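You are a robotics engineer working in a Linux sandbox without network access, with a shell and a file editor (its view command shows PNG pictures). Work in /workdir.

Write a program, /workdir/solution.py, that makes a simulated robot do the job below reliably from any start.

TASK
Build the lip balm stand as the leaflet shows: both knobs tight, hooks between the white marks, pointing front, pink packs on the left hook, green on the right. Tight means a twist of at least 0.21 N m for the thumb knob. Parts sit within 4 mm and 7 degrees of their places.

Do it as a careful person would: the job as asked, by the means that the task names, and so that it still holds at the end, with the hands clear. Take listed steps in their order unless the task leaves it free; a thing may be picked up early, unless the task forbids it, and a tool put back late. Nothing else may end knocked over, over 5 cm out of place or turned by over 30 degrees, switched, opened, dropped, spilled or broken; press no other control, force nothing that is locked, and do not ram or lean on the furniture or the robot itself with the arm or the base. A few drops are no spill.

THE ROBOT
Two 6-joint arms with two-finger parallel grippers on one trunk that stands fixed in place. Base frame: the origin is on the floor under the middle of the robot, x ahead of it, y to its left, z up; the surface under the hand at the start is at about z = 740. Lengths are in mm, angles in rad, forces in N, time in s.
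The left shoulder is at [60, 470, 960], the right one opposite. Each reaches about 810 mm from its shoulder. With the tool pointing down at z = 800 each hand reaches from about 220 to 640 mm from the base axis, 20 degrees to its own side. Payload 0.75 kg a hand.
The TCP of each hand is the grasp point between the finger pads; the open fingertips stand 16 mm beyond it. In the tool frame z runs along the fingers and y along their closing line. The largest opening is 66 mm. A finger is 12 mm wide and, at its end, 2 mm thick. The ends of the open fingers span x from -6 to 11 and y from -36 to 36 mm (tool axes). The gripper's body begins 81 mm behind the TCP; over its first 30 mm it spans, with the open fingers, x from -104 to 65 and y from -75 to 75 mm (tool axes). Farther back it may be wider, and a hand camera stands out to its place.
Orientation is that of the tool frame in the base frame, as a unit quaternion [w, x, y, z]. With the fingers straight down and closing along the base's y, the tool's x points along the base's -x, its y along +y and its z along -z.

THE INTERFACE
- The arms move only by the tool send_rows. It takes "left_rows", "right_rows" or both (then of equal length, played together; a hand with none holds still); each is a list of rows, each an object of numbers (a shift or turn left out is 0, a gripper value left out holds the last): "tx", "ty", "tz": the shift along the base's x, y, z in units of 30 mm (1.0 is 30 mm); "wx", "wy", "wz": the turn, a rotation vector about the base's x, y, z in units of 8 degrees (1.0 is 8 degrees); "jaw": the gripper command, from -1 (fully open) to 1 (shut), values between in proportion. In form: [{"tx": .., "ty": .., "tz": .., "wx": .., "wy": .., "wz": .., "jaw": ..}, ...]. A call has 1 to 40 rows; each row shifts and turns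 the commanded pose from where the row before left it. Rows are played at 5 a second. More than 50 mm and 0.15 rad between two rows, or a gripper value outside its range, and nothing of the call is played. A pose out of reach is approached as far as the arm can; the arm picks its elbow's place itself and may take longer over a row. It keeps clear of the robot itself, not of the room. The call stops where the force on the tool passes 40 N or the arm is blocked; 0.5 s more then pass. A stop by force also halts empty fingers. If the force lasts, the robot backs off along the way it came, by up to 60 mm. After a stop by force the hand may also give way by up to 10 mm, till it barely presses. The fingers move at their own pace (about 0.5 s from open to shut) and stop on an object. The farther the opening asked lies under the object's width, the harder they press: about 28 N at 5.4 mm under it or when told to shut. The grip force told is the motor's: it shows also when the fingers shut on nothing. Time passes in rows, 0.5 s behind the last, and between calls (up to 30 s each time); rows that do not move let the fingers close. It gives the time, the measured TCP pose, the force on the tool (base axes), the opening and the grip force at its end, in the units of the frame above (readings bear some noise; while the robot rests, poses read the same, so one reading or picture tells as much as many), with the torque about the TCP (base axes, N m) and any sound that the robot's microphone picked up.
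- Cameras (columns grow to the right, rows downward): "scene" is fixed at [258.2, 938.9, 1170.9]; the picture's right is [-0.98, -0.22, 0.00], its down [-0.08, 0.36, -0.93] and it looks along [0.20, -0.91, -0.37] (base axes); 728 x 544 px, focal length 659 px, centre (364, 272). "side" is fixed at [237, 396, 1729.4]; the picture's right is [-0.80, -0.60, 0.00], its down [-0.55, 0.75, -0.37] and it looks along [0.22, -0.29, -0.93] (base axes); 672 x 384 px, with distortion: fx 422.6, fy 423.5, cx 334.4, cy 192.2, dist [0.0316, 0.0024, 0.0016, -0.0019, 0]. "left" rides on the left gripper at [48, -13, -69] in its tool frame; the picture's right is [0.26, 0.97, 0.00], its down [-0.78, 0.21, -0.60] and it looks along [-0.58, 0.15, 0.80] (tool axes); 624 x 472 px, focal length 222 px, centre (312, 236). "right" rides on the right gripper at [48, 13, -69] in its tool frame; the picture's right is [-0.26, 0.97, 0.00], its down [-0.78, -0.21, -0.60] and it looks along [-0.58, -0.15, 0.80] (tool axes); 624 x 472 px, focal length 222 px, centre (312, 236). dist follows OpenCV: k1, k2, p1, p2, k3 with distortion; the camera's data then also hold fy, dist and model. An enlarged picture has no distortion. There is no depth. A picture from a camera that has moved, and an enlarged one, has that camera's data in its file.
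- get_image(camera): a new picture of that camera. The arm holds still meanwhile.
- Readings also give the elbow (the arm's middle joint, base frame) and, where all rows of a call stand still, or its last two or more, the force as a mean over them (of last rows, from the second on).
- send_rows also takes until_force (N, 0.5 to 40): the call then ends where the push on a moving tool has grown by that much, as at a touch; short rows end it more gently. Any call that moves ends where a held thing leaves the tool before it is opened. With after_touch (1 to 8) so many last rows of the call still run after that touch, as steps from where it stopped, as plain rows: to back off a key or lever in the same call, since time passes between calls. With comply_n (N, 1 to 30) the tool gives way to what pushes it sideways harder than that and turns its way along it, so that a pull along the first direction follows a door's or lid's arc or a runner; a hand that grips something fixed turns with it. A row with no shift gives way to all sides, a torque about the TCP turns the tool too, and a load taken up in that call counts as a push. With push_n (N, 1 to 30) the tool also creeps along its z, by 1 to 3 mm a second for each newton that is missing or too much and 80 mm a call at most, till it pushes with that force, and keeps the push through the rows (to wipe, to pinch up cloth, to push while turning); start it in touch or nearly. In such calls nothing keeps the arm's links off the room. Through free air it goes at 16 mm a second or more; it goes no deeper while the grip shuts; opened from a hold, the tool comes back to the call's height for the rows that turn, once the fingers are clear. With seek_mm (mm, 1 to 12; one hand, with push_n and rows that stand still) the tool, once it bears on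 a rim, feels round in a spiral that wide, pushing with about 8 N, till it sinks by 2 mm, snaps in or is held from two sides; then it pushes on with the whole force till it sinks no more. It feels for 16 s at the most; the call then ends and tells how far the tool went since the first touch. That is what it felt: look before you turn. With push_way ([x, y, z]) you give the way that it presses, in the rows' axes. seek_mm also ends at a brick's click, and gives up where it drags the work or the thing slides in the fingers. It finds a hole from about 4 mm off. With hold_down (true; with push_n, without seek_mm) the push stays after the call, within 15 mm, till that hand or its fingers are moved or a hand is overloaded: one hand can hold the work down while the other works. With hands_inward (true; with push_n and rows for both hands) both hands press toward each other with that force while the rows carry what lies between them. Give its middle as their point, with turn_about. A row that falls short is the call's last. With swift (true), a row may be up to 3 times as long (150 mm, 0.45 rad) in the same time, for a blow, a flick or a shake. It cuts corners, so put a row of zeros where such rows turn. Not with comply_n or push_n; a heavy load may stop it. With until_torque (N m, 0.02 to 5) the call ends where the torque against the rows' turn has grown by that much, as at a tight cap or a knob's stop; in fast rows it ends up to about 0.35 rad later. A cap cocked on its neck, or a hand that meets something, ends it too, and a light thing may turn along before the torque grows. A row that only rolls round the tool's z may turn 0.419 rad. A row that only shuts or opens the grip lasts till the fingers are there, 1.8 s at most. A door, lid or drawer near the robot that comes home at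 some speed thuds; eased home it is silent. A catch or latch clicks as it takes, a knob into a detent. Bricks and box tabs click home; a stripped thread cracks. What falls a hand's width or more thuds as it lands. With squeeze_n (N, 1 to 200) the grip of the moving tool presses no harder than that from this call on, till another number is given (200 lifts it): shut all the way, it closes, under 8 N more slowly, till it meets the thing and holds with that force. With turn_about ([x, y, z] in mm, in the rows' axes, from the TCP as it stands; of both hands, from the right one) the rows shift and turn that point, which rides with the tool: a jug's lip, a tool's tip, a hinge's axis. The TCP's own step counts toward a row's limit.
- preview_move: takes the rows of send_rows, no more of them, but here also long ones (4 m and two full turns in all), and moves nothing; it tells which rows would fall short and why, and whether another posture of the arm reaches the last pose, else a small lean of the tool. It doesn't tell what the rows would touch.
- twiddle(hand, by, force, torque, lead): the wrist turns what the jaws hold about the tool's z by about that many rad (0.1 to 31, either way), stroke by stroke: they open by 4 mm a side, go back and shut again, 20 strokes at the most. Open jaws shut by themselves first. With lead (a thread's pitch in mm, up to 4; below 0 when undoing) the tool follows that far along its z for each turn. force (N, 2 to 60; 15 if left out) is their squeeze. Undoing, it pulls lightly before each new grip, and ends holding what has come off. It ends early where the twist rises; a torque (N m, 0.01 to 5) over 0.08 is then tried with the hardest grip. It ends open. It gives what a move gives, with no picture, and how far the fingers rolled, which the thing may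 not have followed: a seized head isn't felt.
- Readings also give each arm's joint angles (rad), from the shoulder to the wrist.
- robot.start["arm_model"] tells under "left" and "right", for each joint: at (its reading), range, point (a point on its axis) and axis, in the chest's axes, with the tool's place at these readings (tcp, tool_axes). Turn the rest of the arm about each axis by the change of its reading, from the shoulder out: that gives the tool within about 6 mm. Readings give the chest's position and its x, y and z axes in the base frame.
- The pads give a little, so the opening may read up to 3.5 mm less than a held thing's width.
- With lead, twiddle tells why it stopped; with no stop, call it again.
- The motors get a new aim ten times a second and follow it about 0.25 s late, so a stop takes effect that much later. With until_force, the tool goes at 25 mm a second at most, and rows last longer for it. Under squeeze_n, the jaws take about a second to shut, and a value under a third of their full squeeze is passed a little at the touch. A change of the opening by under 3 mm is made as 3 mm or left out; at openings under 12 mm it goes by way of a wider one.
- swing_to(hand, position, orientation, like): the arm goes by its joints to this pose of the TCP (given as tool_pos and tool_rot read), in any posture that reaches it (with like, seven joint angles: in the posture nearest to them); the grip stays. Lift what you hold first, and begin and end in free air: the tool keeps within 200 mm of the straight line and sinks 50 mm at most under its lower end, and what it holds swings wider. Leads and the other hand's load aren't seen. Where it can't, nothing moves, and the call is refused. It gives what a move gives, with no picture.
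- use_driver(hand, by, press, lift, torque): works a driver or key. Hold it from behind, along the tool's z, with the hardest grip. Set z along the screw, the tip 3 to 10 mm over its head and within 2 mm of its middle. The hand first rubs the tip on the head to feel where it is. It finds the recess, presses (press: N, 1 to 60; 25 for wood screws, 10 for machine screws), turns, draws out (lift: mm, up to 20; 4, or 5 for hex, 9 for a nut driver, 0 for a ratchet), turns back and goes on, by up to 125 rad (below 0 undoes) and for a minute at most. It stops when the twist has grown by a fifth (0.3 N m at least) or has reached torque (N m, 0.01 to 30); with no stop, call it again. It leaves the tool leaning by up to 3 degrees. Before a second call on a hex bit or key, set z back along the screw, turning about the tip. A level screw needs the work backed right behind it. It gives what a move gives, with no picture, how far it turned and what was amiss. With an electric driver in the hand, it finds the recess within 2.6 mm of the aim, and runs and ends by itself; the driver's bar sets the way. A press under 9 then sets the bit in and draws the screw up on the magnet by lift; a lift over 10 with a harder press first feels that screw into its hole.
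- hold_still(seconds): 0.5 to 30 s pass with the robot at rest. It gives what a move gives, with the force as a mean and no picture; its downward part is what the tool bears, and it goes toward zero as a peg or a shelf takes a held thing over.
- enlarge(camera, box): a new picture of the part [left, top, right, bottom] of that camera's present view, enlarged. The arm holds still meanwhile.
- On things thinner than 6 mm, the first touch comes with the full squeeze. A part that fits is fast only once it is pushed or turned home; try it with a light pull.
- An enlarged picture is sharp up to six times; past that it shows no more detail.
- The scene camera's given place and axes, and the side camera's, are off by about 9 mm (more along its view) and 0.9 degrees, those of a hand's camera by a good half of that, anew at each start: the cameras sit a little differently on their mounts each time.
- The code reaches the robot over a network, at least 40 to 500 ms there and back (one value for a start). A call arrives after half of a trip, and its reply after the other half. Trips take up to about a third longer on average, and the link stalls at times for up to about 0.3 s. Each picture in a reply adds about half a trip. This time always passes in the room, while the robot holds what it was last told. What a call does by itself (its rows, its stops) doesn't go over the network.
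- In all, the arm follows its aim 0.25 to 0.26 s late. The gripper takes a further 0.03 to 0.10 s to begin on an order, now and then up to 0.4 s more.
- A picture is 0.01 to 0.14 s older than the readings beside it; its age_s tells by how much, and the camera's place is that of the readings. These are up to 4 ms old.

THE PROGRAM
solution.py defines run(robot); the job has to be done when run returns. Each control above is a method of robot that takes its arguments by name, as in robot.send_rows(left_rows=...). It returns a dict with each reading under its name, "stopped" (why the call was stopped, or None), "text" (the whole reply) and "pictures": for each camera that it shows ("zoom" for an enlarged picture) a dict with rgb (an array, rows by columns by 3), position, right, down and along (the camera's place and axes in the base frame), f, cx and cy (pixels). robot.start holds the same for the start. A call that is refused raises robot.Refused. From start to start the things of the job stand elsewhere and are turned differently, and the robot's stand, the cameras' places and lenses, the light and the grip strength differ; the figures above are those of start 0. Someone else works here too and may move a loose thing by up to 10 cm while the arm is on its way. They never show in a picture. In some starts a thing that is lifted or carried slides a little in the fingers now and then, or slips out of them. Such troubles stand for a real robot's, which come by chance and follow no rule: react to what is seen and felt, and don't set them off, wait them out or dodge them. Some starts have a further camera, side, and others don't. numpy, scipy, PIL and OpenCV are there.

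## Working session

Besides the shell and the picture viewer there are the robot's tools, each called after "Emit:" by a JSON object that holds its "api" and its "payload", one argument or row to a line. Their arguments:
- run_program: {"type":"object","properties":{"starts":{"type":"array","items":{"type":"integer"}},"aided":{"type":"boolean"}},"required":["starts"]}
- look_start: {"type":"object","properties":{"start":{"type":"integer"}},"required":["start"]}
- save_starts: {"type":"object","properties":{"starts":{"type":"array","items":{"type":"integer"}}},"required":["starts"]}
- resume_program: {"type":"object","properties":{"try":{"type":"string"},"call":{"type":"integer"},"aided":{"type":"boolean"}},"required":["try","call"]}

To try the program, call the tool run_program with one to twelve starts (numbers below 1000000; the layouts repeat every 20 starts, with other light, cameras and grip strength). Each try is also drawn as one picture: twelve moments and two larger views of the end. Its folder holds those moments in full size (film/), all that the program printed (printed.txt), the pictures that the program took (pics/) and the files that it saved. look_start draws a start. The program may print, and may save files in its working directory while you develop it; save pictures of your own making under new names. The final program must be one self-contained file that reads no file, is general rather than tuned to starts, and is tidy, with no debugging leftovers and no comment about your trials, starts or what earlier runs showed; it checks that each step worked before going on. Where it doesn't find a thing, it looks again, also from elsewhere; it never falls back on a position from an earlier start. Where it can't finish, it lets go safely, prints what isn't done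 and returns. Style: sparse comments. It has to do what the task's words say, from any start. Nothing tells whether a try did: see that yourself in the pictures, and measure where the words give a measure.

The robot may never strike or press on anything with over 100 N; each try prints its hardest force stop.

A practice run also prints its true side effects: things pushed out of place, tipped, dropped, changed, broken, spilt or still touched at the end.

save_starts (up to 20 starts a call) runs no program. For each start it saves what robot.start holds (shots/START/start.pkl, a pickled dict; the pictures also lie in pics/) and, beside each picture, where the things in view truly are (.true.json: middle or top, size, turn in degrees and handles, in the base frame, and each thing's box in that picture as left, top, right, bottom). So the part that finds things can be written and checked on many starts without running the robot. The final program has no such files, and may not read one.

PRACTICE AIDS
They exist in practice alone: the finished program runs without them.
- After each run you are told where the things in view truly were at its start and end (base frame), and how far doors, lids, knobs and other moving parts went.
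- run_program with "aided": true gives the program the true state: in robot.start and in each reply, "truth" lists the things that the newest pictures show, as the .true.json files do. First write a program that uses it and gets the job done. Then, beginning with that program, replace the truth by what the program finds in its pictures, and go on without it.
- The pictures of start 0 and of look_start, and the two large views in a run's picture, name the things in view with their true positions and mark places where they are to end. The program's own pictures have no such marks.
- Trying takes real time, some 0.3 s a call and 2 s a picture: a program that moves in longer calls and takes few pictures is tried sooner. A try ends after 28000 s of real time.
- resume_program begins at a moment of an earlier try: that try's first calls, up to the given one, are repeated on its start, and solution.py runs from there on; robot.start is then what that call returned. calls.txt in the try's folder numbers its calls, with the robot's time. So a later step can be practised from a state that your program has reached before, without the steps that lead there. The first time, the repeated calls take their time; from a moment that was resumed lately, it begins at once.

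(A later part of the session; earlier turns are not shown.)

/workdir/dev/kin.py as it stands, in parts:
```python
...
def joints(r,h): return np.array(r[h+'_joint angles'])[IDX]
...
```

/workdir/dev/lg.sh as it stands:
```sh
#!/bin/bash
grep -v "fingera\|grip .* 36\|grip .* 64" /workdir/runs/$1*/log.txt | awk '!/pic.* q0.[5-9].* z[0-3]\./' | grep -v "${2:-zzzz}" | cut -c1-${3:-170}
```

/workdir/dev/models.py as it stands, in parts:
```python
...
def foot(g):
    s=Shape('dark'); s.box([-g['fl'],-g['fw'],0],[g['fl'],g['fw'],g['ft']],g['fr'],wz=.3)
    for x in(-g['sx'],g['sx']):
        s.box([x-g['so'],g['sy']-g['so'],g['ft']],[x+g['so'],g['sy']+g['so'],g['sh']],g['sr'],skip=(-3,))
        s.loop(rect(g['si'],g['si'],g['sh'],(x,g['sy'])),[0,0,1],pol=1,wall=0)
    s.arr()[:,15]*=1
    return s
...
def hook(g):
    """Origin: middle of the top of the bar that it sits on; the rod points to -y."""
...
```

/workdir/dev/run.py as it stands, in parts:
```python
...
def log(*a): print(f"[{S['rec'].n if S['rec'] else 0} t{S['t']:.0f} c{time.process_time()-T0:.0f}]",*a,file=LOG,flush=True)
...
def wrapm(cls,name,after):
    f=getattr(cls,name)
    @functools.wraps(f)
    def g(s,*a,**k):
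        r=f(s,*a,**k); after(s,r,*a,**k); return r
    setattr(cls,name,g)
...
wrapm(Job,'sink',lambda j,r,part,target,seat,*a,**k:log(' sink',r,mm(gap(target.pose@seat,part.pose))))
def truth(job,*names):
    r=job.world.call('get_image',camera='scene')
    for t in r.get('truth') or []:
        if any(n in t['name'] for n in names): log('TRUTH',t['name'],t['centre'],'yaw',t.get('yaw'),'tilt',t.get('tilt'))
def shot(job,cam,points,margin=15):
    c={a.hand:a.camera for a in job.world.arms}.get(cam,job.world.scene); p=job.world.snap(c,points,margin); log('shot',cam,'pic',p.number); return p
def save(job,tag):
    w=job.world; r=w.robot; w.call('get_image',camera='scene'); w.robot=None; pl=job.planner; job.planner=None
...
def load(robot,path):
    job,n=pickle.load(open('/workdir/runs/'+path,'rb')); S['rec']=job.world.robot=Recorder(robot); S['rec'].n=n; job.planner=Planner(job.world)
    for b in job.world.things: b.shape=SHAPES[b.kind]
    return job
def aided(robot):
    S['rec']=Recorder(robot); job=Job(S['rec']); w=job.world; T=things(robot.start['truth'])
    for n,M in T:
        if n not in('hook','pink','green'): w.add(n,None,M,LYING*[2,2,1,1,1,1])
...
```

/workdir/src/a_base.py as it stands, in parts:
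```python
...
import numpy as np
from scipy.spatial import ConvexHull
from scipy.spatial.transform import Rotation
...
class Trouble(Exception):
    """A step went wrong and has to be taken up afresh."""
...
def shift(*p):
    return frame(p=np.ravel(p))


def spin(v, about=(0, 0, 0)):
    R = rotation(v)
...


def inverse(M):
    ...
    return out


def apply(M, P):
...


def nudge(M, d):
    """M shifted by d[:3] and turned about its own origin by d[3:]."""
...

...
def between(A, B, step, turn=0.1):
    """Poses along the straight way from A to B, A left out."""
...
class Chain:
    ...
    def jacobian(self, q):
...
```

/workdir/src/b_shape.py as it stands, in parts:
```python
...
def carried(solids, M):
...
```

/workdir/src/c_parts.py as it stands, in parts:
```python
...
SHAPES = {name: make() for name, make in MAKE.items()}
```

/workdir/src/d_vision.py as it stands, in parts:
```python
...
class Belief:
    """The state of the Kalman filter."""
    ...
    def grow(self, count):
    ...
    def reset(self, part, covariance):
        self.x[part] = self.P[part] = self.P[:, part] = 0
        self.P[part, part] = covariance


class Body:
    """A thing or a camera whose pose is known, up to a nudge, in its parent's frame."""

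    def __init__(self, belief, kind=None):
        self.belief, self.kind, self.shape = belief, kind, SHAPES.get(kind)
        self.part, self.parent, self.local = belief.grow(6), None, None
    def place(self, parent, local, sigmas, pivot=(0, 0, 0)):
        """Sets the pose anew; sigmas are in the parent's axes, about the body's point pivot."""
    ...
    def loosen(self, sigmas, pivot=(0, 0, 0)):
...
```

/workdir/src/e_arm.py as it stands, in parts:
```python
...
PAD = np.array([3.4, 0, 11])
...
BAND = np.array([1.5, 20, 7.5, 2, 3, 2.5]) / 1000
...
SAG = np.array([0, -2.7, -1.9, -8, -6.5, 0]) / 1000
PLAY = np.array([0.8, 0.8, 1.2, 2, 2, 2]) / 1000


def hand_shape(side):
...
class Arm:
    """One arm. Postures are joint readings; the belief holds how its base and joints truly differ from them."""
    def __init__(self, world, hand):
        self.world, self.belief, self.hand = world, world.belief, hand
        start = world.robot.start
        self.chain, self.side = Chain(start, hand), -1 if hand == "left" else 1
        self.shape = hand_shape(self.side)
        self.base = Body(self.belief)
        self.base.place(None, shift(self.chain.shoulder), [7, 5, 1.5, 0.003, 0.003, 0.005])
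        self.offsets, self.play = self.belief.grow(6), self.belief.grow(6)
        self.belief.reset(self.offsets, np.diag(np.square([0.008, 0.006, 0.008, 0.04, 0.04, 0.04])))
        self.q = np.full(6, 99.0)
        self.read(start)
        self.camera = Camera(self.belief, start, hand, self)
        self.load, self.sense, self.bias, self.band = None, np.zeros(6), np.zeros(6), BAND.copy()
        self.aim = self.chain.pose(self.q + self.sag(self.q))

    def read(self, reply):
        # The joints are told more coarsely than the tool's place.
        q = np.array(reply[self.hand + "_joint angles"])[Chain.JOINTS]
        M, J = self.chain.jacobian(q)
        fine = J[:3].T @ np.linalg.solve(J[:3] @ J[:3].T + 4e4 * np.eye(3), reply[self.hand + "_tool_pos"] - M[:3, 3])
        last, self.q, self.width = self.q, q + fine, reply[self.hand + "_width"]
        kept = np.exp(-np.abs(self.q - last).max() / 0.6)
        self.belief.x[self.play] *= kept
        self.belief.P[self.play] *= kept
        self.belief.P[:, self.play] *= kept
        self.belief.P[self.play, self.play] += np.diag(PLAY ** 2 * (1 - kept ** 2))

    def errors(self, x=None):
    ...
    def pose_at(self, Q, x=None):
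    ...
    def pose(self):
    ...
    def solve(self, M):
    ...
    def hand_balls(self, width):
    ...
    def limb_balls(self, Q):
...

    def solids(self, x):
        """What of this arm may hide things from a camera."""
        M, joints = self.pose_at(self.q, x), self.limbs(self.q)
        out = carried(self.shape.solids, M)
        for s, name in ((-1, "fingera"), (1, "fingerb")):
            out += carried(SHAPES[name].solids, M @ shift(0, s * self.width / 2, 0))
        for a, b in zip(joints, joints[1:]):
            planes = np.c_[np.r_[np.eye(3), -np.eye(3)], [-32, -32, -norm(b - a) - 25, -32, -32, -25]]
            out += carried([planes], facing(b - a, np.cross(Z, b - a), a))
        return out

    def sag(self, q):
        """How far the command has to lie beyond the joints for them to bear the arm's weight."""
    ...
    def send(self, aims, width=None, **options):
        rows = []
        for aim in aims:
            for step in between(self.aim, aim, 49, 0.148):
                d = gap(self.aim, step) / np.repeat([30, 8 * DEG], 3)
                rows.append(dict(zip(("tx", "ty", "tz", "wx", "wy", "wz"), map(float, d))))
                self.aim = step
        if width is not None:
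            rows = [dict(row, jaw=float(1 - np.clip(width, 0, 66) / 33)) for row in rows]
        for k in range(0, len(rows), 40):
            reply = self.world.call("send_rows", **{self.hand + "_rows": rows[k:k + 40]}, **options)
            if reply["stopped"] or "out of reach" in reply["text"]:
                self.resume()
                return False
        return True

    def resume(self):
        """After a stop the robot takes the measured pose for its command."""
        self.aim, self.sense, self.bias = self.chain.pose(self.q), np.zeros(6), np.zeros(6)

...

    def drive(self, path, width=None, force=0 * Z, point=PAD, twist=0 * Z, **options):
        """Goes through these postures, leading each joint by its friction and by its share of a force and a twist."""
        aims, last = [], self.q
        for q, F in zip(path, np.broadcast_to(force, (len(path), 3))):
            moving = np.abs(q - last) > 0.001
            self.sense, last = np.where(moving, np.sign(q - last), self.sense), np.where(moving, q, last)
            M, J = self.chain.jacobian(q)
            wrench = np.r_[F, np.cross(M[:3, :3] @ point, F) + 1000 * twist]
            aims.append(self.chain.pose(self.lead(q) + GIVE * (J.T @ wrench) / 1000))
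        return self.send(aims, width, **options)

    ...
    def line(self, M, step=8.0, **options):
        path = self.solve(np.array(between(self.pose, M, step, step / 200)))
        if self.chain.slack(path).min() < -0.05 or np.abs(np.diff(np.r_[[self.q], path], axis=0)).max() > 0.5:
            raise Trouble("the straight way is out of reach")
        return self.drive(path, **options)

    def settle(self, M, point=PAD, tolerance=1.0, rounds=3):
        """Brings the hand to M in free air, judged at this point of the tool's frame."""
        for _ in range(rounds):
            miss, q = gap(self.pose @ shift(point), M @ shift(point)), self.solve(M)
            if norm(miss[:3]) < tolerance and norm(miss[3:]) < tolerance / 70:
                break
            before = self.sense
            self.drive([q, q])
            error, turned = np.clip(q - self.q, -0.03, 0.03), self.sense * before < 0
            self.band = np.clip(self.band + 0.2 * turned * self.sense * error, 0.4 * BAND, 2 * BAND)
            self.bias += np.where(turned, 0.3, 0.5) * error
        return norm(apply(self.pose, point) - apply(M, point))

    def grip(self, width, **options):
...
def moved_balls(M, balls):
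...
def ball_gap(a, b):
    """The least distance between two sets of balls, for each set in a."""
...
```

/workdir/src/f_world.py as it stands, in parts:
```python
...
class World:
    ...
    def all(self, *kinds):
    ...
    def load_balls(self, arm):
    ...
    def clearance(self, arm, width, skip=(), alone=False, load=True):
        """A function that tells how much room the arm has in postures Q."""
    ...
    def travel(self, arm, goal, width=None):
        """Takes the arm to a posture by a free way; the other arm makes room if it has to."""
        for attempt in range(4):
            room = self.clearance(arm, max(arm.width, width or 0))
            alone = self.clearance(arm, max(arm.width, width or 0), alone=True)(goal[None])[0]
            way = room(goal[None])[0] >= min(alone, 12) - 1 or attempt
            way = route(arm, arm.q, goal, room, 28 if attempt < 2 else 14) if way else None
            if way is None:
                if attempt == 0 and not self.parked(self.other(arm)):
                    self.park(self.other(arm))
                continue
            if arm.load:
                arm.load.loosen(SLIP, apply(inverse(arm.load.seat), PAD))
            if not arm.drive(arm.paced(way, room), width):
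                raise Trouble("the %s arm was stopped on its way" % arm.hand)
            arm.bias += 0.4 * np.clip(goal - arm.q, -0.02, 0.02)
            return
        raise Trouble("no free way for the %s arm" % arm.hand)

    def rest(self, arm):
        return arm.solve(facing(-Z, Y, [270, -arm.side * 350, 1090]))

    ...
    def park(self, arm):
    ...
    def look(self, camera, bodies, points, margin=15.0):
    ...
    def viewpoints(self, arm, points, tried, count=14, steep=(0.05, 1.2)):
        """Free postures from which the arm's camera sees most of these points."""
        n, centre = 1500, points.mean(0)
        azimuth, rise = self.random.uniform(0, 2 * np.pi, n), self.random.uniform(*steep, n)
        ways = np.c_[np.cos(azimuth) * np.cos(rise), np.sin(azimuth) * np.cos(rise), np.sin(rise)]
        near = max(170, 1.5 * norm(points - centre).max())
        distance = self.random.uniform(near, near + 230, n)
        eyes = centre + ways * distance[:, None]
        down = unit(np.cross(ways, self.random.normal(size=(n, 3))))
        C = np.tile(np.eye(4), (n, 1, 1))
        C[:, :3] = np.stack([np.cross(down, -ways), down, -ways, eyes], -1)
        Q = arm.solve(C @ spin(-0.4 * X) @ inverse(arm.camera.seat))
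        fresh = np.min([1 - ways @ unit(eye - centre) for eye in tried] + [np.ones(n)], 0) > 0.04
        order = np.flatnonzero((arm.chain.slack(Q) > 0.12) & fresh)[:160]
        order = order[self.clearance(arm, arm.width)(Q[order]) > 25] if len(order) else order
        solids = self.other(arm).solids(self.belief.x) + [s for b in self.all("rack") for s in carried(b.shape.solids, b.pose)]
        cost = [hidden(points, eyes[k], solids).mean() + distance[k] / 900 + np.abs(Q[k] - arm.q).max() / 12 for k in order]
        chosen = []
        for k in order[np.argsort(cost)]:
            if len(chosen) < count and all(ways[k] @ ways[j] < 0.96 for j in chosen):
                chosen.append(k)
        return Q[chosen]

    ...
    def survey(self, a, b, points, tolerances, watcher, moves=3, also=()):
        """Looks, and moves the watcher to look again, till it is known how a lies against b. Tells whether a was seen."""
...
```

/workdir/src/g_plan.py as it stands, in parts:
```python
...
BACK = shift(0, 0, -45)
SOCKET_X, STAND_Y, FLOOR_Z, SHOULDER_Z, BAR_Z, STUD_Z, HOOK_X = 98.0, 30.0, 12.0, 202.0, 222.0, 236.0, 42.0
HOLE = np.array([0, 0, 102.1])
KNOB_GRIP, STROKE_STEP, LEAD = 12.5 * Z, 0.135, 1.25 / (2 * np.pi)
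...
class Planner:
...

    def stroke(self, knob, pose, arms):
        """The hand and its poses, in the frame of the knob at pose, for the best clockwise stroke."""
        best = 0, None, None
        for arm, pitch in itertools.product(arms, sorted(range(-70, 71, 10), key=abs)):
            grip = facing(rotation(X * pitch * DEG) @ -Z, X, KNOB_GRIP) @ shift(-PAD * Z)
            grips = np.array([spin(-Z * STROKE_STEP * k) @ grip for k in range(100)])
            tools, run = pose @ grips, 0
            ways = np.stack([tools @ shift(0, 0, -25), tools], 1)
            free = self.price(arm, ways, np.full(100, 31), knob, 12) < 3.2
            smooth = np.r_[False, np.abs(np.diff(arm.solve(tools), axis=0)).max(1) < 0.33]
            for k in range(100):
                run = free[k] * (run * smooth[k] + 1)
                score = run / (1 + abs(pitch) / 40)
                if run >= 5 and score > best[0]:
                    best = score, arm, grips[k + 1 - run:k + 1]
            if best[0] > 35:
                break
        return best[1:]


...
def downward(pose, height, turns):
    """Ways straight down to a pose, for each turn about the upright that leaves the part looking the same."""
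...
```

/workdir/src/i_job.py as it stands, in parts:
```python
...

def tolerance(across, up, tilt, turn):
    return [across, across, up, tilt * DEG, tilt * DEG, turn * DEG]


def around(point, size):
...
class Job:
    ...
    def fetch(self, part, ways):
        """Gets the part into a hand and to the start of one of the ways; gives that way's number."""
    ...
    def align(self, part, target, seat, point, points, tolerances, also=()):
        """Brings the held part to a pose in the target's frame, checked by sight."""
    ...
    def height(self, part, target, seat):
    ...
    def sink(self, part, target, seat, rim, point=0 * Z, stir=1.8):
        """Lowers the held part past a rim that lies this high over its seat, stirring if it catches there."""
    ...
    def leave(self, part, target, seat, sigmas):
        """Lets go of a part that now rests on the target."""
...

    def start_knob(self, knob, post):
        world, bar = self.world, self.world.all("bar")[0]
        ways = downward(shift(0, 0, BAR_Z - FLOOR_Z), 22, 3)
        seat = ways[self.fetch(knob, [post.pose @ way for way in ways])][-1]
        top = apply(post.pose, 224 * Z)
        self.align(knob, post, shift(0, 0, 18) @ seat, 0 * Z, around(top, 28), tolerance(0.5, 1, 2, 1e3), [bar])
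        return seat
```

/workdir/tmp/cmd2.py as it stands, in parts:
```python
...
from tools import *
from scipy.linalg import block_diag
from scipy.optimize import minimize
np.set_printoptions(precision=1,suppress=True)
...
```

```bash
cd /workdir; python3 - <<'E'
p='src/e_arm.py'; s=open(p).read()
s=s.replace('''PLAY = np.array([0.8, 0.8, 1.2, 2, 2, 2]) / 1000
''','''PLAY = np.array([0.8, 0.8, 1.2, 2, 2, 2]) / 1000
DRIFT, WANDER = np.array([1.5, 4, 3.5, 2.5, 3, 3.5]) / 1000, np.array([1, 2.3, 2.4, 2, 3, 2]) / 1000
''')
s=s.replace('''        self.load, self.sense, self.bias, self.band = None, np.zeros(6), np.zeros(6), BAND.copy()
        self.aim = self.chain.pose(self.q + self.sag(self.q))
''','''        self.load, self.servo = None, Belief()
        self.slip, self.bias, self.band = (self.servo.grow(6) for _ in range(3))
        self.servo.reset(self.band, np.diag((0.2 * BAND) ** 2))
        self.resume(0.003)
''')
a=s.index('    def resume(self):'); b=s.index('    def drive(self')
s=s[:a]+'''    def by_slip(self):
        """How the joints' targets change with a shift of the commanded pose and a turn in its own axes."""
        M, J = self.chain.jacobian(self.q)
        return np.linalg.solve(J, block_diag(np.eye(3), M[:3, :3]))

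    def resume(self, doubt=0.012):
        """The robot doesn't tell its commanded pose; at the start and after a stop it is reckoned from the joints."""
        self.aim, self.sense, self.learnt = self.chain.pose(self.q + self.sag(self.q)), np.zeros(6), self.q
        A = np.linalg.inv(self.by_slip())
        self.servo.reset(self.slip, A @ np.diag((0.6 * BAND + doubt) ** 2) @ A.T)
        self.servo.reset(self.bias, np.diag(DRIFT ** 2))

    def learn(self):
        """Corrects that reckoning, and the leads, from where the joints have come to rest in free air."""
        servo, moved = self.servo, self.q - self.learnt
        servo.fade(self.bias, np.exp(-np.abs(moved).max() / 0.3), DRIFT)
        A = np.c_[-self.by_slip(), np.eye(6), np.diag(self.sense)]
        noise = np.diag(WANDER ** 2 + (0.5 * BAND) ** 2 * (moved * self.sense < 0.001))
        miss, spread = self.chain.solve(self.aim) - self.lead(self.q), A @ servo.P @ A.T + noise
        gain = servo.P @ A.T @ np.linalg.inv(spread + noise * max(0, miss @ np.linalg.solve(spread, miss) / 8 - 1))
        servo.x, servo.P = servo.x + gain @ miss, servo.P - gain @ A @ servo.P
        slip, self.learnt = servo.x[self.slip].copy(), self.q
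        self.aim, servo.x[self.slip] = nudge(self.aim, np.r_[slip[:3], self.aim[:3, :3] @ slip[3:]]), 0

    def lead(self, q):
        return q + self.sag(q) + self.servo.x[self.bias] + (BAND + self.servo.x[self.band]) * self.sense

'''+s[b:]
s=s.replace('''            before = self.sense
            self.drive([q, q])
            error, turned = np.clip(q - self.q, -0.03, 0.03), self.sense * before < 0
            self.band = np.clip(self.band + 0.2 * turned * self.sense * error, 0.4 * BAND, 2 * BAND)
            self.bias += np.where(turned, 0.3, 0.5) * error
''','''            self.learnt = self.q
            self.drive([q, q])
            self.learn()
''')
s=s.replace('''        kept = np.exp(-np.abs(self.q - last).max() / 0.6)
        self.belief.x[self.play] *= kept
        self.belief.P[self.play] *= kept
        self.belief.P[:, self.play] *= kept
        self.belief.P[self.play, self.play] += np.diag(PLAY ** 2 * (1 - kept ** 2))
''','''        self.belief.fade(self.play, np.exp(-np.abs(self.q - last).max() / 0.6), PLAY)
''')
open(p,'w').write(s)
p='src/d_vision.py'; s=open(p).read()
s=s.replace('''        self.P[part, part] = covariance
''','''        self.P[part, part] = covariance

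    def fade(self, part, kept, sigmas):
        self.x[part] *= kept
        self.P[part] *= kept
        self.P[:, part] *= kept
        self.P[part, part] += np.diag(sigmas ** 2 * (1 - kept ** 2))
''')
open(p,'w').write(s)
p='src/a_base.py'; s=open(p).read()
s=s.replace("from scipy.spatial import ConvexHull","from scipy.linalg import block_diag\nfrom scipy.spatial import ConvexHull"); open(p,'w').write(s)
p='src/f_world.py'; s=open(p).read()
s=s.replace("            arm.bias += 0.4 * np.clip(goal - arm.q, -0.02, 0.02)\n","            arm.learn()\n"); open(p,'w').write(s)
p='dev/run.py'; s=open(p).read()
s=s.replace("    for b in job.world.things: b.shape=SHAPES[b.kind]\n","""    for b in job.world.things: b.shape=SHAPES[b.kind]
    for a in job.world.arms:
        if not hasattr(a,'servo'):
            aim,sense=a.aim,a.sense; a.servo=Belief(); a.slip,a.bias,a.band=(a.servo.grow(6) for _ in range(3)); a.servo.reset(a.band,np.diag((.2*BAND)**2)); a.resume(.003); a.aim,a.sense=aim,sense
"""); open(p,'w').write(s)
E
cat > solution.py <<'E'
import sys; sys.path.insert(0,'/workdir/dev')
from run import *
@guarded
def run(robot):
    job=load(robot,'017_start13/ck_knob.pkl'); w=job.world; foot=w.all('foot')[0]; bar=w.all('bar')[0]
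    knob,post,seat=job.knob,job.post,job.seat; arm=knob.parent
    def st(tag):
        r=S['rec'].last; log(tag,'q6',arm.q[5].round(3),'lag',((arm.chain.solve(arm.aim)-arm.lead(arm.q))*1000).round(),'F',r['left_ft_force'],'T',r['left_torque'][2],'w',arm.width,arm.pose[:3,3].round(1))
    arm.line(post.pose@shift(0,0,7)@seat@inverse(knob.seat),2); h=job.height(knob,post,seat)
    knob.place(post,shift(0,0,8.5)@seat,[.3,.3,1,.01,.01,.001]); arm.load=None; arm.grip(43)
    a,grips=job.planner.stroke(knob,knob.pose,[arm]); log('stroke',len(grips),grips[0][:3,2])
    def path(gs): return arm.solve(knob.pose@np.array(gs))
    at=np.argmin(np.abs(path(grips)-arm.q).max(1))
    for k in range(10):
        arm.drive(path(grips[at::-1])); arm.learn(); arm.settle(knob.pose@grips[0]); 
        w.survey(knob,post,around(knob.pose[:3,3]+5*Z,28),tolerance(.5,.2,2,1e3),None,0,[bar]); h=job.height(knob,post,seat); truth(job,'knob')
        if h<.6: break
        at=min(len(grips)-1,int((h-.4)/LEAD/STROKE_STEP))
        arm.grip(0); ok=arm.drive(path(grips[:at+1]),force=-3*Z); st('stroke')
        at=np.argmin(np.abs(path(grips)-arm.q).max(1)); knob.local=shift(0,0,-LEAD*STROKE_STEP*at)@knob.local; knob.loosen([0,0,.4,0,0,0]); post.loosen([0,0,0,.006,.006,0])
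        arm.grip(43)
        if not ok: break
    job.grips=grips; save(job,'near'); arm.grip(0)
    z=0
    for k in range(90):
        z+=.06; arm.drive(path([spin(-Z*z)@grips[0]])); st('creep')
        if abs(S['rec'].last['left_torque'][2])>.15: truth(job,'knob')
        if abs(S['rec'].last['left_torque'][2])>1.2: break
    arm.grip(50); shot(job,'right',around(knob.pose[:3,3],25))
E
```

```text
(no output)
```

Emit:
{"api": "resume_program", "payload": {
  "try": "017_start13",
  "call": 136,
  "aided": true
}}

```text
start 13: the program ran to its end; ended at 483 s after 215 calls; force stops 0; side effects: wj knob0 is still touched; picture: runs/020_start13/film.png
truly, at the start (base frame, mm): stand foot middle [481.0, 138.0, 764.0], turned -90.0 degrees; square post middle [525.0, 284.0, 748.0], turned -88.0 degrees; square post middle [522.0, 413.0, 748.0], turned -101.0 degrees; cross bar middle [329.0, 123.0, 750.0], turned 94.0 degrees; display hook middle [526.0, -94.0, 787.0], turned -104.0 degrees; lip balm pack middle [333.0, -46.0, 801.0], turned -104.0 degrees; lip balm pack middle [376.0, -143.0, 801.0], turned -104.0 degrees; display hook middle [505.0, -175.0, 787.0], turned -104.0 degrees; lip balm pack middle [313.0, -127.0, 801.0], turned -104.0 degrees; lip balm pack middle [396.0, -61.0, 801.0], turned -104.0 degrees; thumb knob middle [371.0, 328.0, 750.0], turned -58.0 degrees; thumb knob middle [322.0, 397.0, 750.0], turned -138.0 degrees; parts block middle [441.0, -116.0, 768.0], turned -104.0 degrees; lotion pump middle [398.0, 484.0, 815.0], turned 0.0 degrees; lotion pump middle [473.0, 484.0, 815.0], turned 0.0 degrees; lotion pump middle [548.0, 484.0, 815.0], turned 0.0 degrees
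truly, at the end (base frame, mm): stand foot middle [489.0, 157.0, 764.0], turned -77.0 degrees; square post middle [540.0, 70.0, 864.0], turned -167.0 degrees; square post middle [494.0, 261.0, 864.0], turned -167.0 degrees; cross bar middle [516.0, 168.0, 955.0], turned 104.0 degrees; display hook middle [526.0, -94.0, 787.0], turned -104.0 degrees; lip balm pack middle [333.0, -46.0, 801.0], turned -104.0 degrees; lip balm pack middle [376.0, -143.0, 801.0], turned -104.0 degrees; display hook middle [505.0, -175.0, 787.0], turned -104.0 degrees; lip balm pack middle [313.0, -127.0, 801.0], turned -104.0 degrees; lip balm pack middle [396.0, -61.0, 801.0], turned -104.0 degrees; thumb knob middle [491.0, 263.0, 973.0], turned 157.0 degrees; thumb knob middle [322.0, 397.0, 750.0], turned -138.0 degrees; parts block middle [441.0, -116.0, 768.0], turned -104.0 degrees; stand leaflet middle [757.0, 184.0, 873.0], turned -91.0 degrees; lotion pump middle [473.0, 484.0, 815.0], turned 0.0 degrees; lotion pump middle [548.0, 484.0, 815.0], turned 0.0 degrees
```

```bash
cd /workdir; dev/lg.sh 020_start13 "322.0\|grip left" 150 | grep -v creep | head -60 | grep -v "survey"; grep "creep\|SOUND\|STOP" runs/020_start13/log.txt | cut -c1-150 | awk 'NR%3==0 || /SOUND|STOP/' | head -40
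```

```text
[137 t190 c0]   at [1.4 -0.5 8.7 | 0.2 -0.7 0.1] [13.9, -6.5, 21.5]
[138 t193 c0] stroke 43 [ 0.  0. -1.]
[142 t202 c0]  settle left [0.2 -0.3 0.6 | -0.1 -0.1 0.2]
[143 t202 c1]   at [0.1 0.0 8.4 | -0.2 -0.0 -0.0] 
[144 t202 c1] TRUTH thumb knob [511.0, 236.0, 980.0] yaw 179.0 tilt 0
[147 t214 c1] stroke q6 -2.847 lag [ 0.  3. 10.  3.  0. -9.] F [-18.3, 9.1, -0.2] T 0.06 w 30.6 [511.3 235.5 993.3]
[152 t228 c1]  settle left [0.1 -0.0 0.9 | -0.1 -0.1 0.3]
[153 t228 c1]   at [0.2 0.1 7.0 | 0.0 0.1 -0.0] 
[154 t228 c1] TRUTH thumb knob [511.0, 236.0, 979.0] yaw -146.0 tilt 0
[157 t240 c1] stroke q6 -2.859 lag [ 1.  7. -0. -2.  8. -6.] F [14.9, -8.2, 20.2] T 0.04 w 30.4 [513.2 237.1 991.1]
[163 t256 c1]  settle left [0.2 -0.0 -1.4 | 0.3 0.1 -0.3]
[164 t256 c1]   at [0.1 0.2 6.0 | 0.1 0.2 -0.0] 
[165 t256 c1] TRUTH thumb knob [511.0, 236.0, 978.0] yaw -112.0 tilt 0
[168 t268 c1] stroke q6 -2.855 lag [ 0. 12. -1. -1.  0. -7.] F [-10.2, 6.1, -10.0] T 0.08 w 30.1 [508.3 237.9 992.8]
[173 t281 c2]  settle left [-0.5 0.4 -0.5 | -0.2 -0.0 0.4]
[174 t281 c2]   pic4 right x6.0 bar q0.57 n270 z5.6 d[0.0 -0.4 -0.4 | 0.1 -0.0 0.0]
[174 t281 c2]   at [0.1 0.2 4.6 | 0.2 0.2 -0.0] 
[175 t281 c2] TRUTH thumb knob [511.0, 236.0, 977.0] yaw -77.0 tilt 0
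[178 t293 c2] stroke q6 -2.861 lag [ 2. 10. -1. -3.  2. -8.] F [-1.5, 0.0, -2.3] T 0.04 w 30.1 [508.3 240.4 989.9]
[181 t304 c2]  settle left [-0.1 -0.3 -0.9 | 0.2 0.4 -0.3]
[182 t304 c2]   at [0.1 0.2 3.6 | 0.3 0.2 0.0] 
[183 t304 c2] TRUTH thumb knob [511.0, 236.0, 975.0] yaw -44.0 tilt 0
[186 t316 c2] stroke q6 -2.859 lag [-0.  9. -7. -2. 10. -5.] F [8.7, -7.1, -1.4] T 0.04 w 29.9 [508.3 237.6 986.8]
[191 t329 c2]  settle left [-0.7 -0.0 0.3 | -0.2 0.1 -0.3]
[192 t329 c2]   pic6 right x6.0 bar q0.52 n265 z5.0 d[0.0 0.2 0.2 | -0.0 0.0 -0.0]
[192 t329 c3]   at [0.2 0.2 2.4 | 0.3 0.2 0.0] 
[193 t329 c3] TRUTH thumb knob [511.0, 236.0, 974.0] yaw -10.0 tilt 0
[196 t341 c3] stroke q6 -2.859 lag [-1.  4.  3. -1.  4. -9.] F [-3.0, 1.4, 2.5] T 0.06 w 30.1 [509.2 237.5 986.2]
[200 t354 c3]  settle left [0.3 0.6 0.1 | -0.1 -0.1 0.3]
[201 t354 c3]   at [0.2 0.2 1.3 | 0.4 0.2 0.0] 
[202 t354 c3] TRUTH thumb knob [511.0, 236.0, 973.0] yaw 26.0 tilt 0
[204 t364 c3] stroke q6 -1.888 lag [  2.   1.   4.  -2.   9. -35.] F [7.0, -3.5, 7.2] T 0.39 w 29.5 [511.3 237.5 983.9]
[209 t377 c3]  settle left [0.6 0.3 -0.8 | 0.1 -0.0 0.1]
[210 t377 c3]   pic8 right x6.0 bar q0.48 n257 z3.8 d[0.2 -0.1 -0.1 | 0.1 0.0 -0.0]
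[210 t377 c3]   at [0.2 0.2 0.6 | 0.4 0.1 0.0] 
[211 t377 c3] TRUTH thumb knob [511.0, 236.0, 972.0] yaw 152.0 tilt 0
[213 t382 c3] stroke q6 1.634 lag [  3.   7.   1.  13.   1. -47.] F [10.9, -4.0, 0.4] T 0.63 w 30.2 [510.4 241.8 985. ]
[214 t383 c3] STOP send_rows None right_elbow: [289.1, -406.0, 1152.2] left joints allow a turn about the tool's z of: [4.538, -1.396] chest position:
[218 t389 c3]  settle left [-0.3 0.7 -1.2 | 0.1 0.1 0.3]
[219 t389 c4]   at [0.2 0.2 0.7 | 0.4 0.1 0.0] 
[220 t389 c4] TRUTH thumb knob [511.0, 236.0, 972.0] yaw 145.0 tilt 0
[222 t393 c4] stroke q6 1.6 lag [-12.   4.   4.  -9.  -3. -14.] F [3.2, -6.3, 1.3] T 0.17 w 26.8 [504.9 231.5 984.6]
[227 t400 c4]  settle left [-0.0 0.0 -0.8 | 0.1 -0.1 -0.0]
[228 t400 c4]   pic10 right x6.0 bar q0.32 n258 z0.8 d[0.0 -0.0 -0.0 | -0.0 -0.0 0.0]
[228 t400 c4]   at [0.2 0.2 0.5 | 0.4 0.1 0.0] 
[229 t400 c4] TRUTH thumb knob [511.0, 236.0, 972.0] yaw 146.0 tilt 0
[230 t400 c4] CHECKPOINT near call 230
[233 t404 c4] TRUTH thumb knob [511.0, 237.0, 973.0] yaw 144.0 tilt 0
[235 t404 c4] TRUTH thumb knob [511.0, 236.0, 973.0] yaw 144.0 tilt 0
[237 t405 c4] TRUTH thumb knob [511.0, 236.0, 973.0] yaw 144.0 tilt 0
[214 t383 c3] STOP send_rows None right_elbow: [289.1, -406.0, 1152.2] left joints allow a turn about the tool's z of: [4.538, -1.396] chest position:
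[234 t404 c4] creep q6 2.707 lag [  2.   1.  -2.  -6.   2. -30.] F [19.3, -11.3, 3.7] T 0.42 w 31.0 [508.3 238.9 985.1]
[240 t407 c4] creep q6 2.512 lag [  2.  -1.   1.  -2.  -1. -15.] F [21.0, -10.3, 3.9] T 0.18 w 30.2 [508.6 239.7 985.3]
[246 t410 c4] creep q6 2.365 lag [  3.   2.  -4.  -2.   2. -48.] F [-13.3, 6.0, -0.2] T 0.74 w 29.9 [508.5 240.2 985.3]
[252 t413 c4] creep q6 2.178 lag [  5.  -0.  -0.  -0.  -1. -41.] F [-9.3, 6.1, 0.6] T 0.56 w 30.6 [509.2 241.3 985.1]
[258 t416 c4] creep q6 1.981 lag [  6.  -1.   1.   0.  -0. -24.] F [-4.5, 4.3, -0.9] T 0.37 w 30.8 [509.9 241.7 985.2]
[264 t419 c4] creep q6 1.792 lag [  5.  -1.   3.   4.  -4. -15.] F [-6.0, 4.7, -12.3] T 0.24 w 30.1 [509.6 242.1 985.7]
[270 t422 c4] creep q6 1.642 lag [  5.   0.   3.   4.  -0. -45.] F [15.3, -7.1, 0.0] T 0.68 w 29.9 [510.6 242.2 986.3]
[276 t425 c4] creep q6 1.436 lag [  7.   1.   1.   6.   0. -20.] F [-6.8, 5.5, 0.1] T 0.23 w 29.9 [510.9 243.5 986.1]
[282 t428 c5] creep q6 1.267 lag [  9.  -2.   7.   9.   1. -31.] F [20.4, -6.8, 0.6] T 0.36 w 29.0 [512.9 244.3 986.5]
[288 t431 c5] creep q6 1.07 lag [ 10.  -0.   7.   9.   4. -14.] F [24.6, -8.6, 4.0] T 0.11 w 26.6 [513.6 244.4 987.5]
[290 t433 c5] STOP send_rows stopped in row 1 (left hand): the held thing left the tool; the commanded pose is now the measured one 
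[290 t433 c5] creep q6 0.983 lag [ 0. -0.  0. -0. -0. -0.] F [-2.0, 2.0, -1.9] T 0.01 w 0.0 [515.9 252.6 989.6]
[293 t435 c5] creep q6 0.766 lag [18.  4.  5. 21.  1. -9.] F [-7.3, 9.8, 2.0] T 0.01 w 0.0 [515.4 250.4 988.7]
[296 t438 c5] creep q6 0.588 lag [ 16.   3.   5.  20.   6. -11.] F [13.7, 0.3, 11.9] T 0.08 w 0.0 [515.8 249.  988.5]
[299 t440 c5] creep q6 0.412 lag [ 12.   4.   3.  21.  13. -15.] F [3.5, 5.1, 5.0] T 0.07 w 0.0 [516.1 247.1 988.6]
[302 t443 c5] creep q6 0.232 lag [ 10.   4.   3.  21.  16. -15.] F [17.6, -2.6, 12.0] T 0.07 w 0.0 [516.1 245.8 988.3]
[305 t445 c5] creep q6 0.044 lag [10.  4.  3. 20. 16. -7.] F [9.0, 1.6, 8.4] T 0.04 w 0.0 [516.  245.7 988.3]
[308 t447 c5] creep q6 -0.136 lag [ 9.  4.  3. 20. 16. -7.] F [13.4, -0.6, 11.2] T 0.01 w 0.0 [515.7 245.  988.4]
[311 t450 c5] creep q6 -0.318 lag [ 7.  4.  3. 20. 16. -5.] F [4.1, 2.5, 4.4] T 0.02 w 0.0 [515.2 244.  988.4]
[314 t452 c5] creep q6 -0.497 lag [ 4.  6. -1. 17. 21. -6.] F [-1.9, 4.8, 0.8] T -0.02 w 0.0 [514.5 242.4 988.2]
[317 t455 c5] creep q6 -0.675 lag [ 2.  6. -1. 17. 21. -8.] F [4.1, 0.8, 2.7] T -0.03 w 0.0 [513.9 241.  987.9]
[320 t457 c5] creep q6 -0.859 lag [-1.  6. -2. 17. 23. -4.] F [-4.2, 4.4, -0.7] T -0.02 w 0.0 [513.4 239.6 987.6]
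[323 t460 c5] creep q6 -1.044 lag [-1.  5. -2. 10. 23.  1.] F [13.0, -6.7, 11.2] T -0.01 w 0.0 [513.  238.5 987.5]
[326 t462 c5] creep q6 -1.222 lag [-1.  6. -4.  6. 22. -1.] F [9.2, -4.2, 9.3] T 0.02 w 0.0 [511.9 238.  987.4]
[329 t464 c5] creep q6 -1.4 lag [-2.  6. -5.  6. 26. -3.] F [0.2, -0.2, 2.9] T 0.01 w 0.0 [512.1 237.2 986.9]
[332 t467 c5] creep q6 -1.58 lag [ -3.   8. -11.   4.  31.  -3.] F [18.4, -9.3, 13.4] T 0.07 w 0.0 [511.5 236.6 986.4]
[335 t469 c5] creep q6 -1.756 lag [ -5.   8. -11.   3.  31.  -7.] F [7.2, -4.5, 5.2] T 0.05 w 0.0 [510.9 235.8 986.1]
[338 t472 c5] creep q6 -1.936 lag [ -6.   8. -11.  -1.  32.  -7.] F [4.7, -4.9, 5.7] T 0.12 w 0.0 [510.5 234.2 986.1]
[341 t474 c5] creep q6 -2.121 lag [ -7.   8. -10.  -6.  31.  -2.] F [-6.2, -0.3, -2.4] T 0.08 w 0.0 [509.7 233.  986.5]
[344 t477 c5] creep q6 -2.295 lag [-10.   7.  -9.  -6.  30.  -8.] F [-1.1, -3.2, -0.1] T 0.09 w 0.0 [509.2 231.8 986.5]
[347 t479 c5] creep q6 -2.478 lag [-11.   7.  -8.  -8.  30.  -5.] F [1.9, -5.5, 3.4] T 0.05 w 0.0 [508.9 230.8 986.5]
```

```bash
cd /workdir
python3 - <<'E'
p='src/e_arm.py'; s=open(p).read()
s=s.replace("for step in between(self.aim, aim, 49, 0.148):","for step in between(self.aim, aim, 49, 0.44 if options.get(\"swift\") else 0.148):")
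s=s.replace('''            raise Trouble("the straight way is out of reach")
''','''            raise Trouble("the straight way is out of reach")
        self.world.make_room(self, path)
''')
s=s.replace('''reply[self.hand + "_width"]
''','''reply[self.hand + "_width"]
        self.twist = -np.array(reply[self.hand + "_torque"]) @ M[:3, 2]
''',1)
s=s.replace(', point=PAD, twist=0 * Z, **options):\n        """Goes through these postures, leading each joint by its friction and by its share of a force and a twist."""',', point=PAD, **options):\n        """Goes through these postures, leading each joint by its friction and by its share of a force at point."""')
s=s.replace("np.cross(M[:3, :3] @ point, F) + 1000 * twist]","np.cross(M[:3, :3] @ point, F)]")
s=s.replace('''    def solids(self, x):''','''    def balls(self, Q, width):
        """Balls that fill the arm, the hand and its load."""
        hand = np.r_[self.hand_balls(width), self.world.load_balls(self)]
        return np.concatenate([moved_balls(self.pose_at(Q), hand), self.limb_balls(Q)], -2)

    def solids(self, x):''')
open(p,'w').write(s)
p='src/f_world.py'; s=open(p).read()
s=s.replace('''    def rest(self, arm):''','''    def make_room(self, arm, path):
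        """Sends the other arm away if it is idle and stands near this path."""
        other = self.other(arm)
        if not other.load and ball_gap(arm.balls(path, arm.width), other.balls(other.q, other.width)).min() < 10:
            self.park(other)

    def rest(self, arm):''')
s=s.replace('''        order = order[self.clearance(arm, arm.width)(Q[order]) > 25] if len(order) else order
        solids = self.other(arm).solids(self.belief.x) + [s for b in self.all("rack") for s in carried(b.shape.solids, b.pose)]
''','''        other = self.other(arm)
        if len(order):
            order = order[self.clearance(arm, arm.width)(Q[order]) > 25]
        if len(order):
            swept = other.balls(np.array([other.q, *other.ahead]), other.width)[:, ::2].reshape(-1, 4)
            order = order[ball_gap(arm.balls(Q[order], arm.width)[:, ::2], swept) > 25]
        solids = other.solids(self.belief.x) + [s for b in self.all("rack") for s in carried(b.shape.solids, b.pose)]
''')
open(p,'w').write(s)
p='src/e_arm.py'; s=open(p).read()
s=s.replace("self.load, self.servo = None, Belief()","self.load, self.ahead, self.servo = None, [], Belief()")
open(p,'w').write(s)
p='src/g_plan.py'; s=open(p).read()
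s=s.replace("202.0, 222.0, 236.0, 42.0","202.3, 222.55, 236.0, 42.0")
s=s.replace("def stroke(self, knob, pose, arms):","def stroke(self, knob, pose):").replace("itertools.product(arms, sorted(range(-70, 71, 10), key=abs))","((a, p) for p in sorted(range(-70, 71, 10), key=abs) for a in self.world.arms)")
s=s.replace("@ shift(-PAD * Z)","@ shift(-PAD * [0.4, 0, 1])")
open(p,'w').write(s)
p='src/i_job.py'; s=open(p).read()
a=s.index("    def start_knob")
s=s[:a]+'''    def start_knob(self, knob, post):
        world, bar = self.world, self.world.all("bar")[0]
        ways = downward(shift(0, 0, BAR_Z - FLOOR_Z + 7.9), 14, 3)
        seat = ways[self.fetch(knob, [post.pose @ way for way in ways])][-1]
        for _ in range(4):
            top = apply(post.pose, 224 * Z)
            self.align(knob, post, shift(0, 0, 10) @ seat, 0 * Z, around(top, 28), tolerance(0.5, 1, 2, 1e3), [bar])
            if self.sink(knob, post, seat, 6):
                return self.leave(knob, post, seat, [0.3, 0.3, 1.5, 0.01, 0.01, 0.001])
        raise Trouble("the knob doesn't go onto its stud")

    def thread_left(self, knob, post, watcher):
        """How far the knob has yet to turn before it meets the bar."""
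        world, points = self.world, around(knob.pose[:3, 3] + 5 * Z, 28)
        knob.loosen([0, 0, 0.5, 0, 0, 0])
        post.loosen(WOBBLE)
        if not world.survey(knob, post, points, tolerance(1, 0.2, 3, 1e3), watcher, 2, world.all("bar")):
            raise Trouble("the knob isn't on its stud")
        return (knob.seat[2, 3] - BAR_Z + FLOOR_Z) / LEAD

    def tighten(self, knob, post):
        """Runs the knob down in long strokes, then in short ones till it has twice stood up to the twist."""
        world = self.world
        arm, grips = self.planner.stroke(knob, knob.pose)
        if arm is None:
            raise Trouble("no way to turn the knob")
        upright = -grips[0][2, 2]
        stride, swift = (3, dict(swift=True)) if upright > 0.99 else (1, {})
        arm.ahead = arm.solve(knob.pose @ grips[::3])
        world.travel(arm, arm.solve(knob.pose @ grips[0] @ BACK), 43)
        world.survey(knob, arm, np.r_[around(knob.pose[:3, 3], 40)], tolerance(1, 1, 1e3, 1e3), None, 0, [post])
        arm.line(knob.pose @ grips[0], 6)
        left, stops, crept, unseen, stalled = self.thread_left(knob, post, world.other(arm)), 0, 0, 0, 0
        while stops < 2 and crept < 6:
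            arm.settle(knob.pose @ grips[0])
            path = arm.solve(knob.pose @ grips)
            world.make_room(arm, path)
            arm.grip(0)
            if not 26 < arm.width < 34:
                raise Trouble("the knob wasn't caught")
            if left > 2.6:
                path = path[:int((left - 1.8) / STROKE_STEP) + 1]
                arm.drive(path[::-stride][::-1], force=-3 * Z, **swift)
            else:
                path = path[:7]
                for q in np.linspace(path[0], path[-1], 12)[1:]:
                    if not arm.drive([q]) or arm.twist > max(0.2, 0.33 * upright):
                        stops += arm.twist > max(0.2, 0.33 * upright) and left < 3
                        break
            done = np.argmin(np.abs(path - arm.q).max(1))
            arm.drive([arm.q])
            arm.grip(43)
            arm.drive(path[:done + 1:stride][::-1], **swift)
            arm.learn()
            turned = done * STROKE_STEP
            crept, unseen = crept + turned * (left <= 2.6), unseen + turned
            knob.local, left = shift(0, 0, -LEAD * min(turned, max(left, 0))) @ knob.local, left - turned
            if unseen > 4 or left < 6:
                hoped, left = left, self.thread_left(knob, post, world.other(arm))
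                stalled, unseen = (stalled + unseen) * (left > hoped + 0.6 * unseen and left > 2.6), 0
            if stalled > 14:
                raise Trouble("the knob doesn't run down")
        arm.ahead = []
        arm.line(arm.pose @ BACK, 7)
'''
s=s.replace('''def tolerance(''','''WOBBLE = [0, 0, 0, 0.008, 0.008, 0.005]


def tolerance(''',1)
open(p,'w').write(s)
p='dev/run.py'; s=open(p).read()
s=s.replace("        if not hasattr(a,'servo'):","        a.ahead=[]\n        if not hasattr(a,'servo'):")
s=s.replace("def truth(job","wrapm(Job,'thread_left',lambda j,r,*a:log(f' left {r:.1f} twist',[round(a.twist,2) for a in j.world.arms]))\nwrapm(Planner,'stroke',lambda p,r,*a:log('stroke',r[0] and (r[0].hand,len(r[1]),r[1][0][:3,2].round(2))))\nwrapm(Arm,'drive',lambda a,r,path,*x,**k:len(path)==1 and abs(a.twist)>.12 and log(f'   twist {a.twist:.2f} w{a.width}'))\ndef truth(job")
open(p,'w').write(s)
E
cat > solution.py <<'E'
import sys; sys.path.insert(0,'/workdir/dev')
from run import *
@guarded
def run(robot):
    job=load(robot,'016_start13/ck_bar.pkl'); w=job.world; foot=w.all('foot')[0]; bar=w.all('bar')[0]
    for post,knob in zip(sorted(w.all('post'),key=lambda p:p.pose[1,3]),sorted(w.all('knob'),key=lambda p:p.pose[1,3])):
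        job.start_knob(knob,post); truth(job,'knob'); job.tighten(knob,post); truth(job,'knob')
    save(job,'knobs')
    arm=w.arms[1]; hook=w.all('hook')[0]; pts=apply(hook.pose,hook.shape.corners); tried=[]
    for k in range(5):
        Q=w.viewpoints(arm,pts,tried,steep=(.05,.8)); w.travel(arm,Q[0]); tried.append(arm.camera.pose[:3,3])
        w.look(arm.camera,[hook.parent,hook],pts); shot(job,'right',around(hook.pose[:3,3]-8*Z,14),5)
    save(job,'hookviews')
E
```

```text
(no output)
```

Emit:
{"api": "resume_program", "payload": {
  "try": "016_start13",
  "call": 114,
  "aided": true
}}

```text
start 13: the program ran to its end; ended at 799 s after 449 calls; force stops 0; side effects: none; picture: runs/021_start13/film.png
truly, at the start (base frame, mm): stand foot middle [481.0, 138.0, 764.0], turned -90.0 degrees; square post middle [525.0, 284.0, 748.0], turned -88.0 degrees; square post middle [522.0, 413.0, 748.0], turned -101.0 degrees; cross bar middle [329.0, 123.0, 750.0], turned 94.0 degrees; display hook middle [526.0, -94.0, 787.0], turned -104.0 degrees; lip balm pack middle [333.0, -46.0, 801.0], turned -104.0 degrees; lip balm pack middle [376.0, -143.0, 801.0], turned -104.0 degrees; display hook middle [505.0, -175.0, 787.0], turned -104.0 degrees; lip balm pack middle [313.0, -127.0, 801.0], turned -104.0 degrees; lip balm pack middle [396.0, -61.0, 801.0], turned -104.0 degrees; thumb knob middle [371.0, 328.0, 750.0], turned -58.0 degrees; thumb knob middle [322.0, 397.0, 750.0], turned -138.0 degrees; parts block middle [441.0, -116.0, 768.0], turned -104.0 degrees; lotion pump middle [398.0, 484.0, 815.0], turned 0.0 degrees; lotion pump middle [473.0, 484.0, 815.0], turned 0.0 degrees; lotion pump middle [548.0, 484.0, 815.0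], turned 0.0 degrees
truly, at the end (base frame, mm): stand foot middle [481.0, 138.0, 764.0], turned -90.0 degrees; square post middle [511.0, 39.0, 864.0], turned 180.0 degrees; square post middle [512.0, 237.0, 864.0], turned 179.0 degrees; cross bar middle [513.0, 138.0, 952.0], turned 89.0 degrees; display hook middle [526.0, -94.0, 787.0], turned -104.0 degrees; lip balm pack middle [333.0, -46.0, 801.0], turned -104.0 degrees; lip balm pack middle [376.0, -143.0, 801.0], turned -104.0 degrees; display hook middle [505.0, -175.0, 787.0], turned -104.0 degrees; lip balm pack middle [313.0, -127.0, 801.0], turned -104.0 degrees; lip balm pack middle [396.0, -61.0, 801.0], turned -104.0 degrees; thumb knob middle [513.0, 39.0, 973.0], turned 37.0 degrees; thumb knob middle [514.0, 237.0, 973.0], turned 150.0 degrees; parts block middle [441.0, -116.0, 768.0], turned -104.0 degrees; teal t-shirt middle [475.0, -479.0, 763.0], its own corners (two of the hem, then the upper outer ends) [[398.0, -528.0, 742.0], [484.0, -559.0, 755.0], [557.0, -543.0, 751.0], [407.0, -396.0, 741.0]], the middle of its top edge [586.0, -473.0, 754.0], 24% lying open; lotion pump middle [548.0, 484.0, 815.0], turned 0.0 degrees; lotion pump middle [473.0, 484.0, 815.0], turned 0.0 degrees
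```

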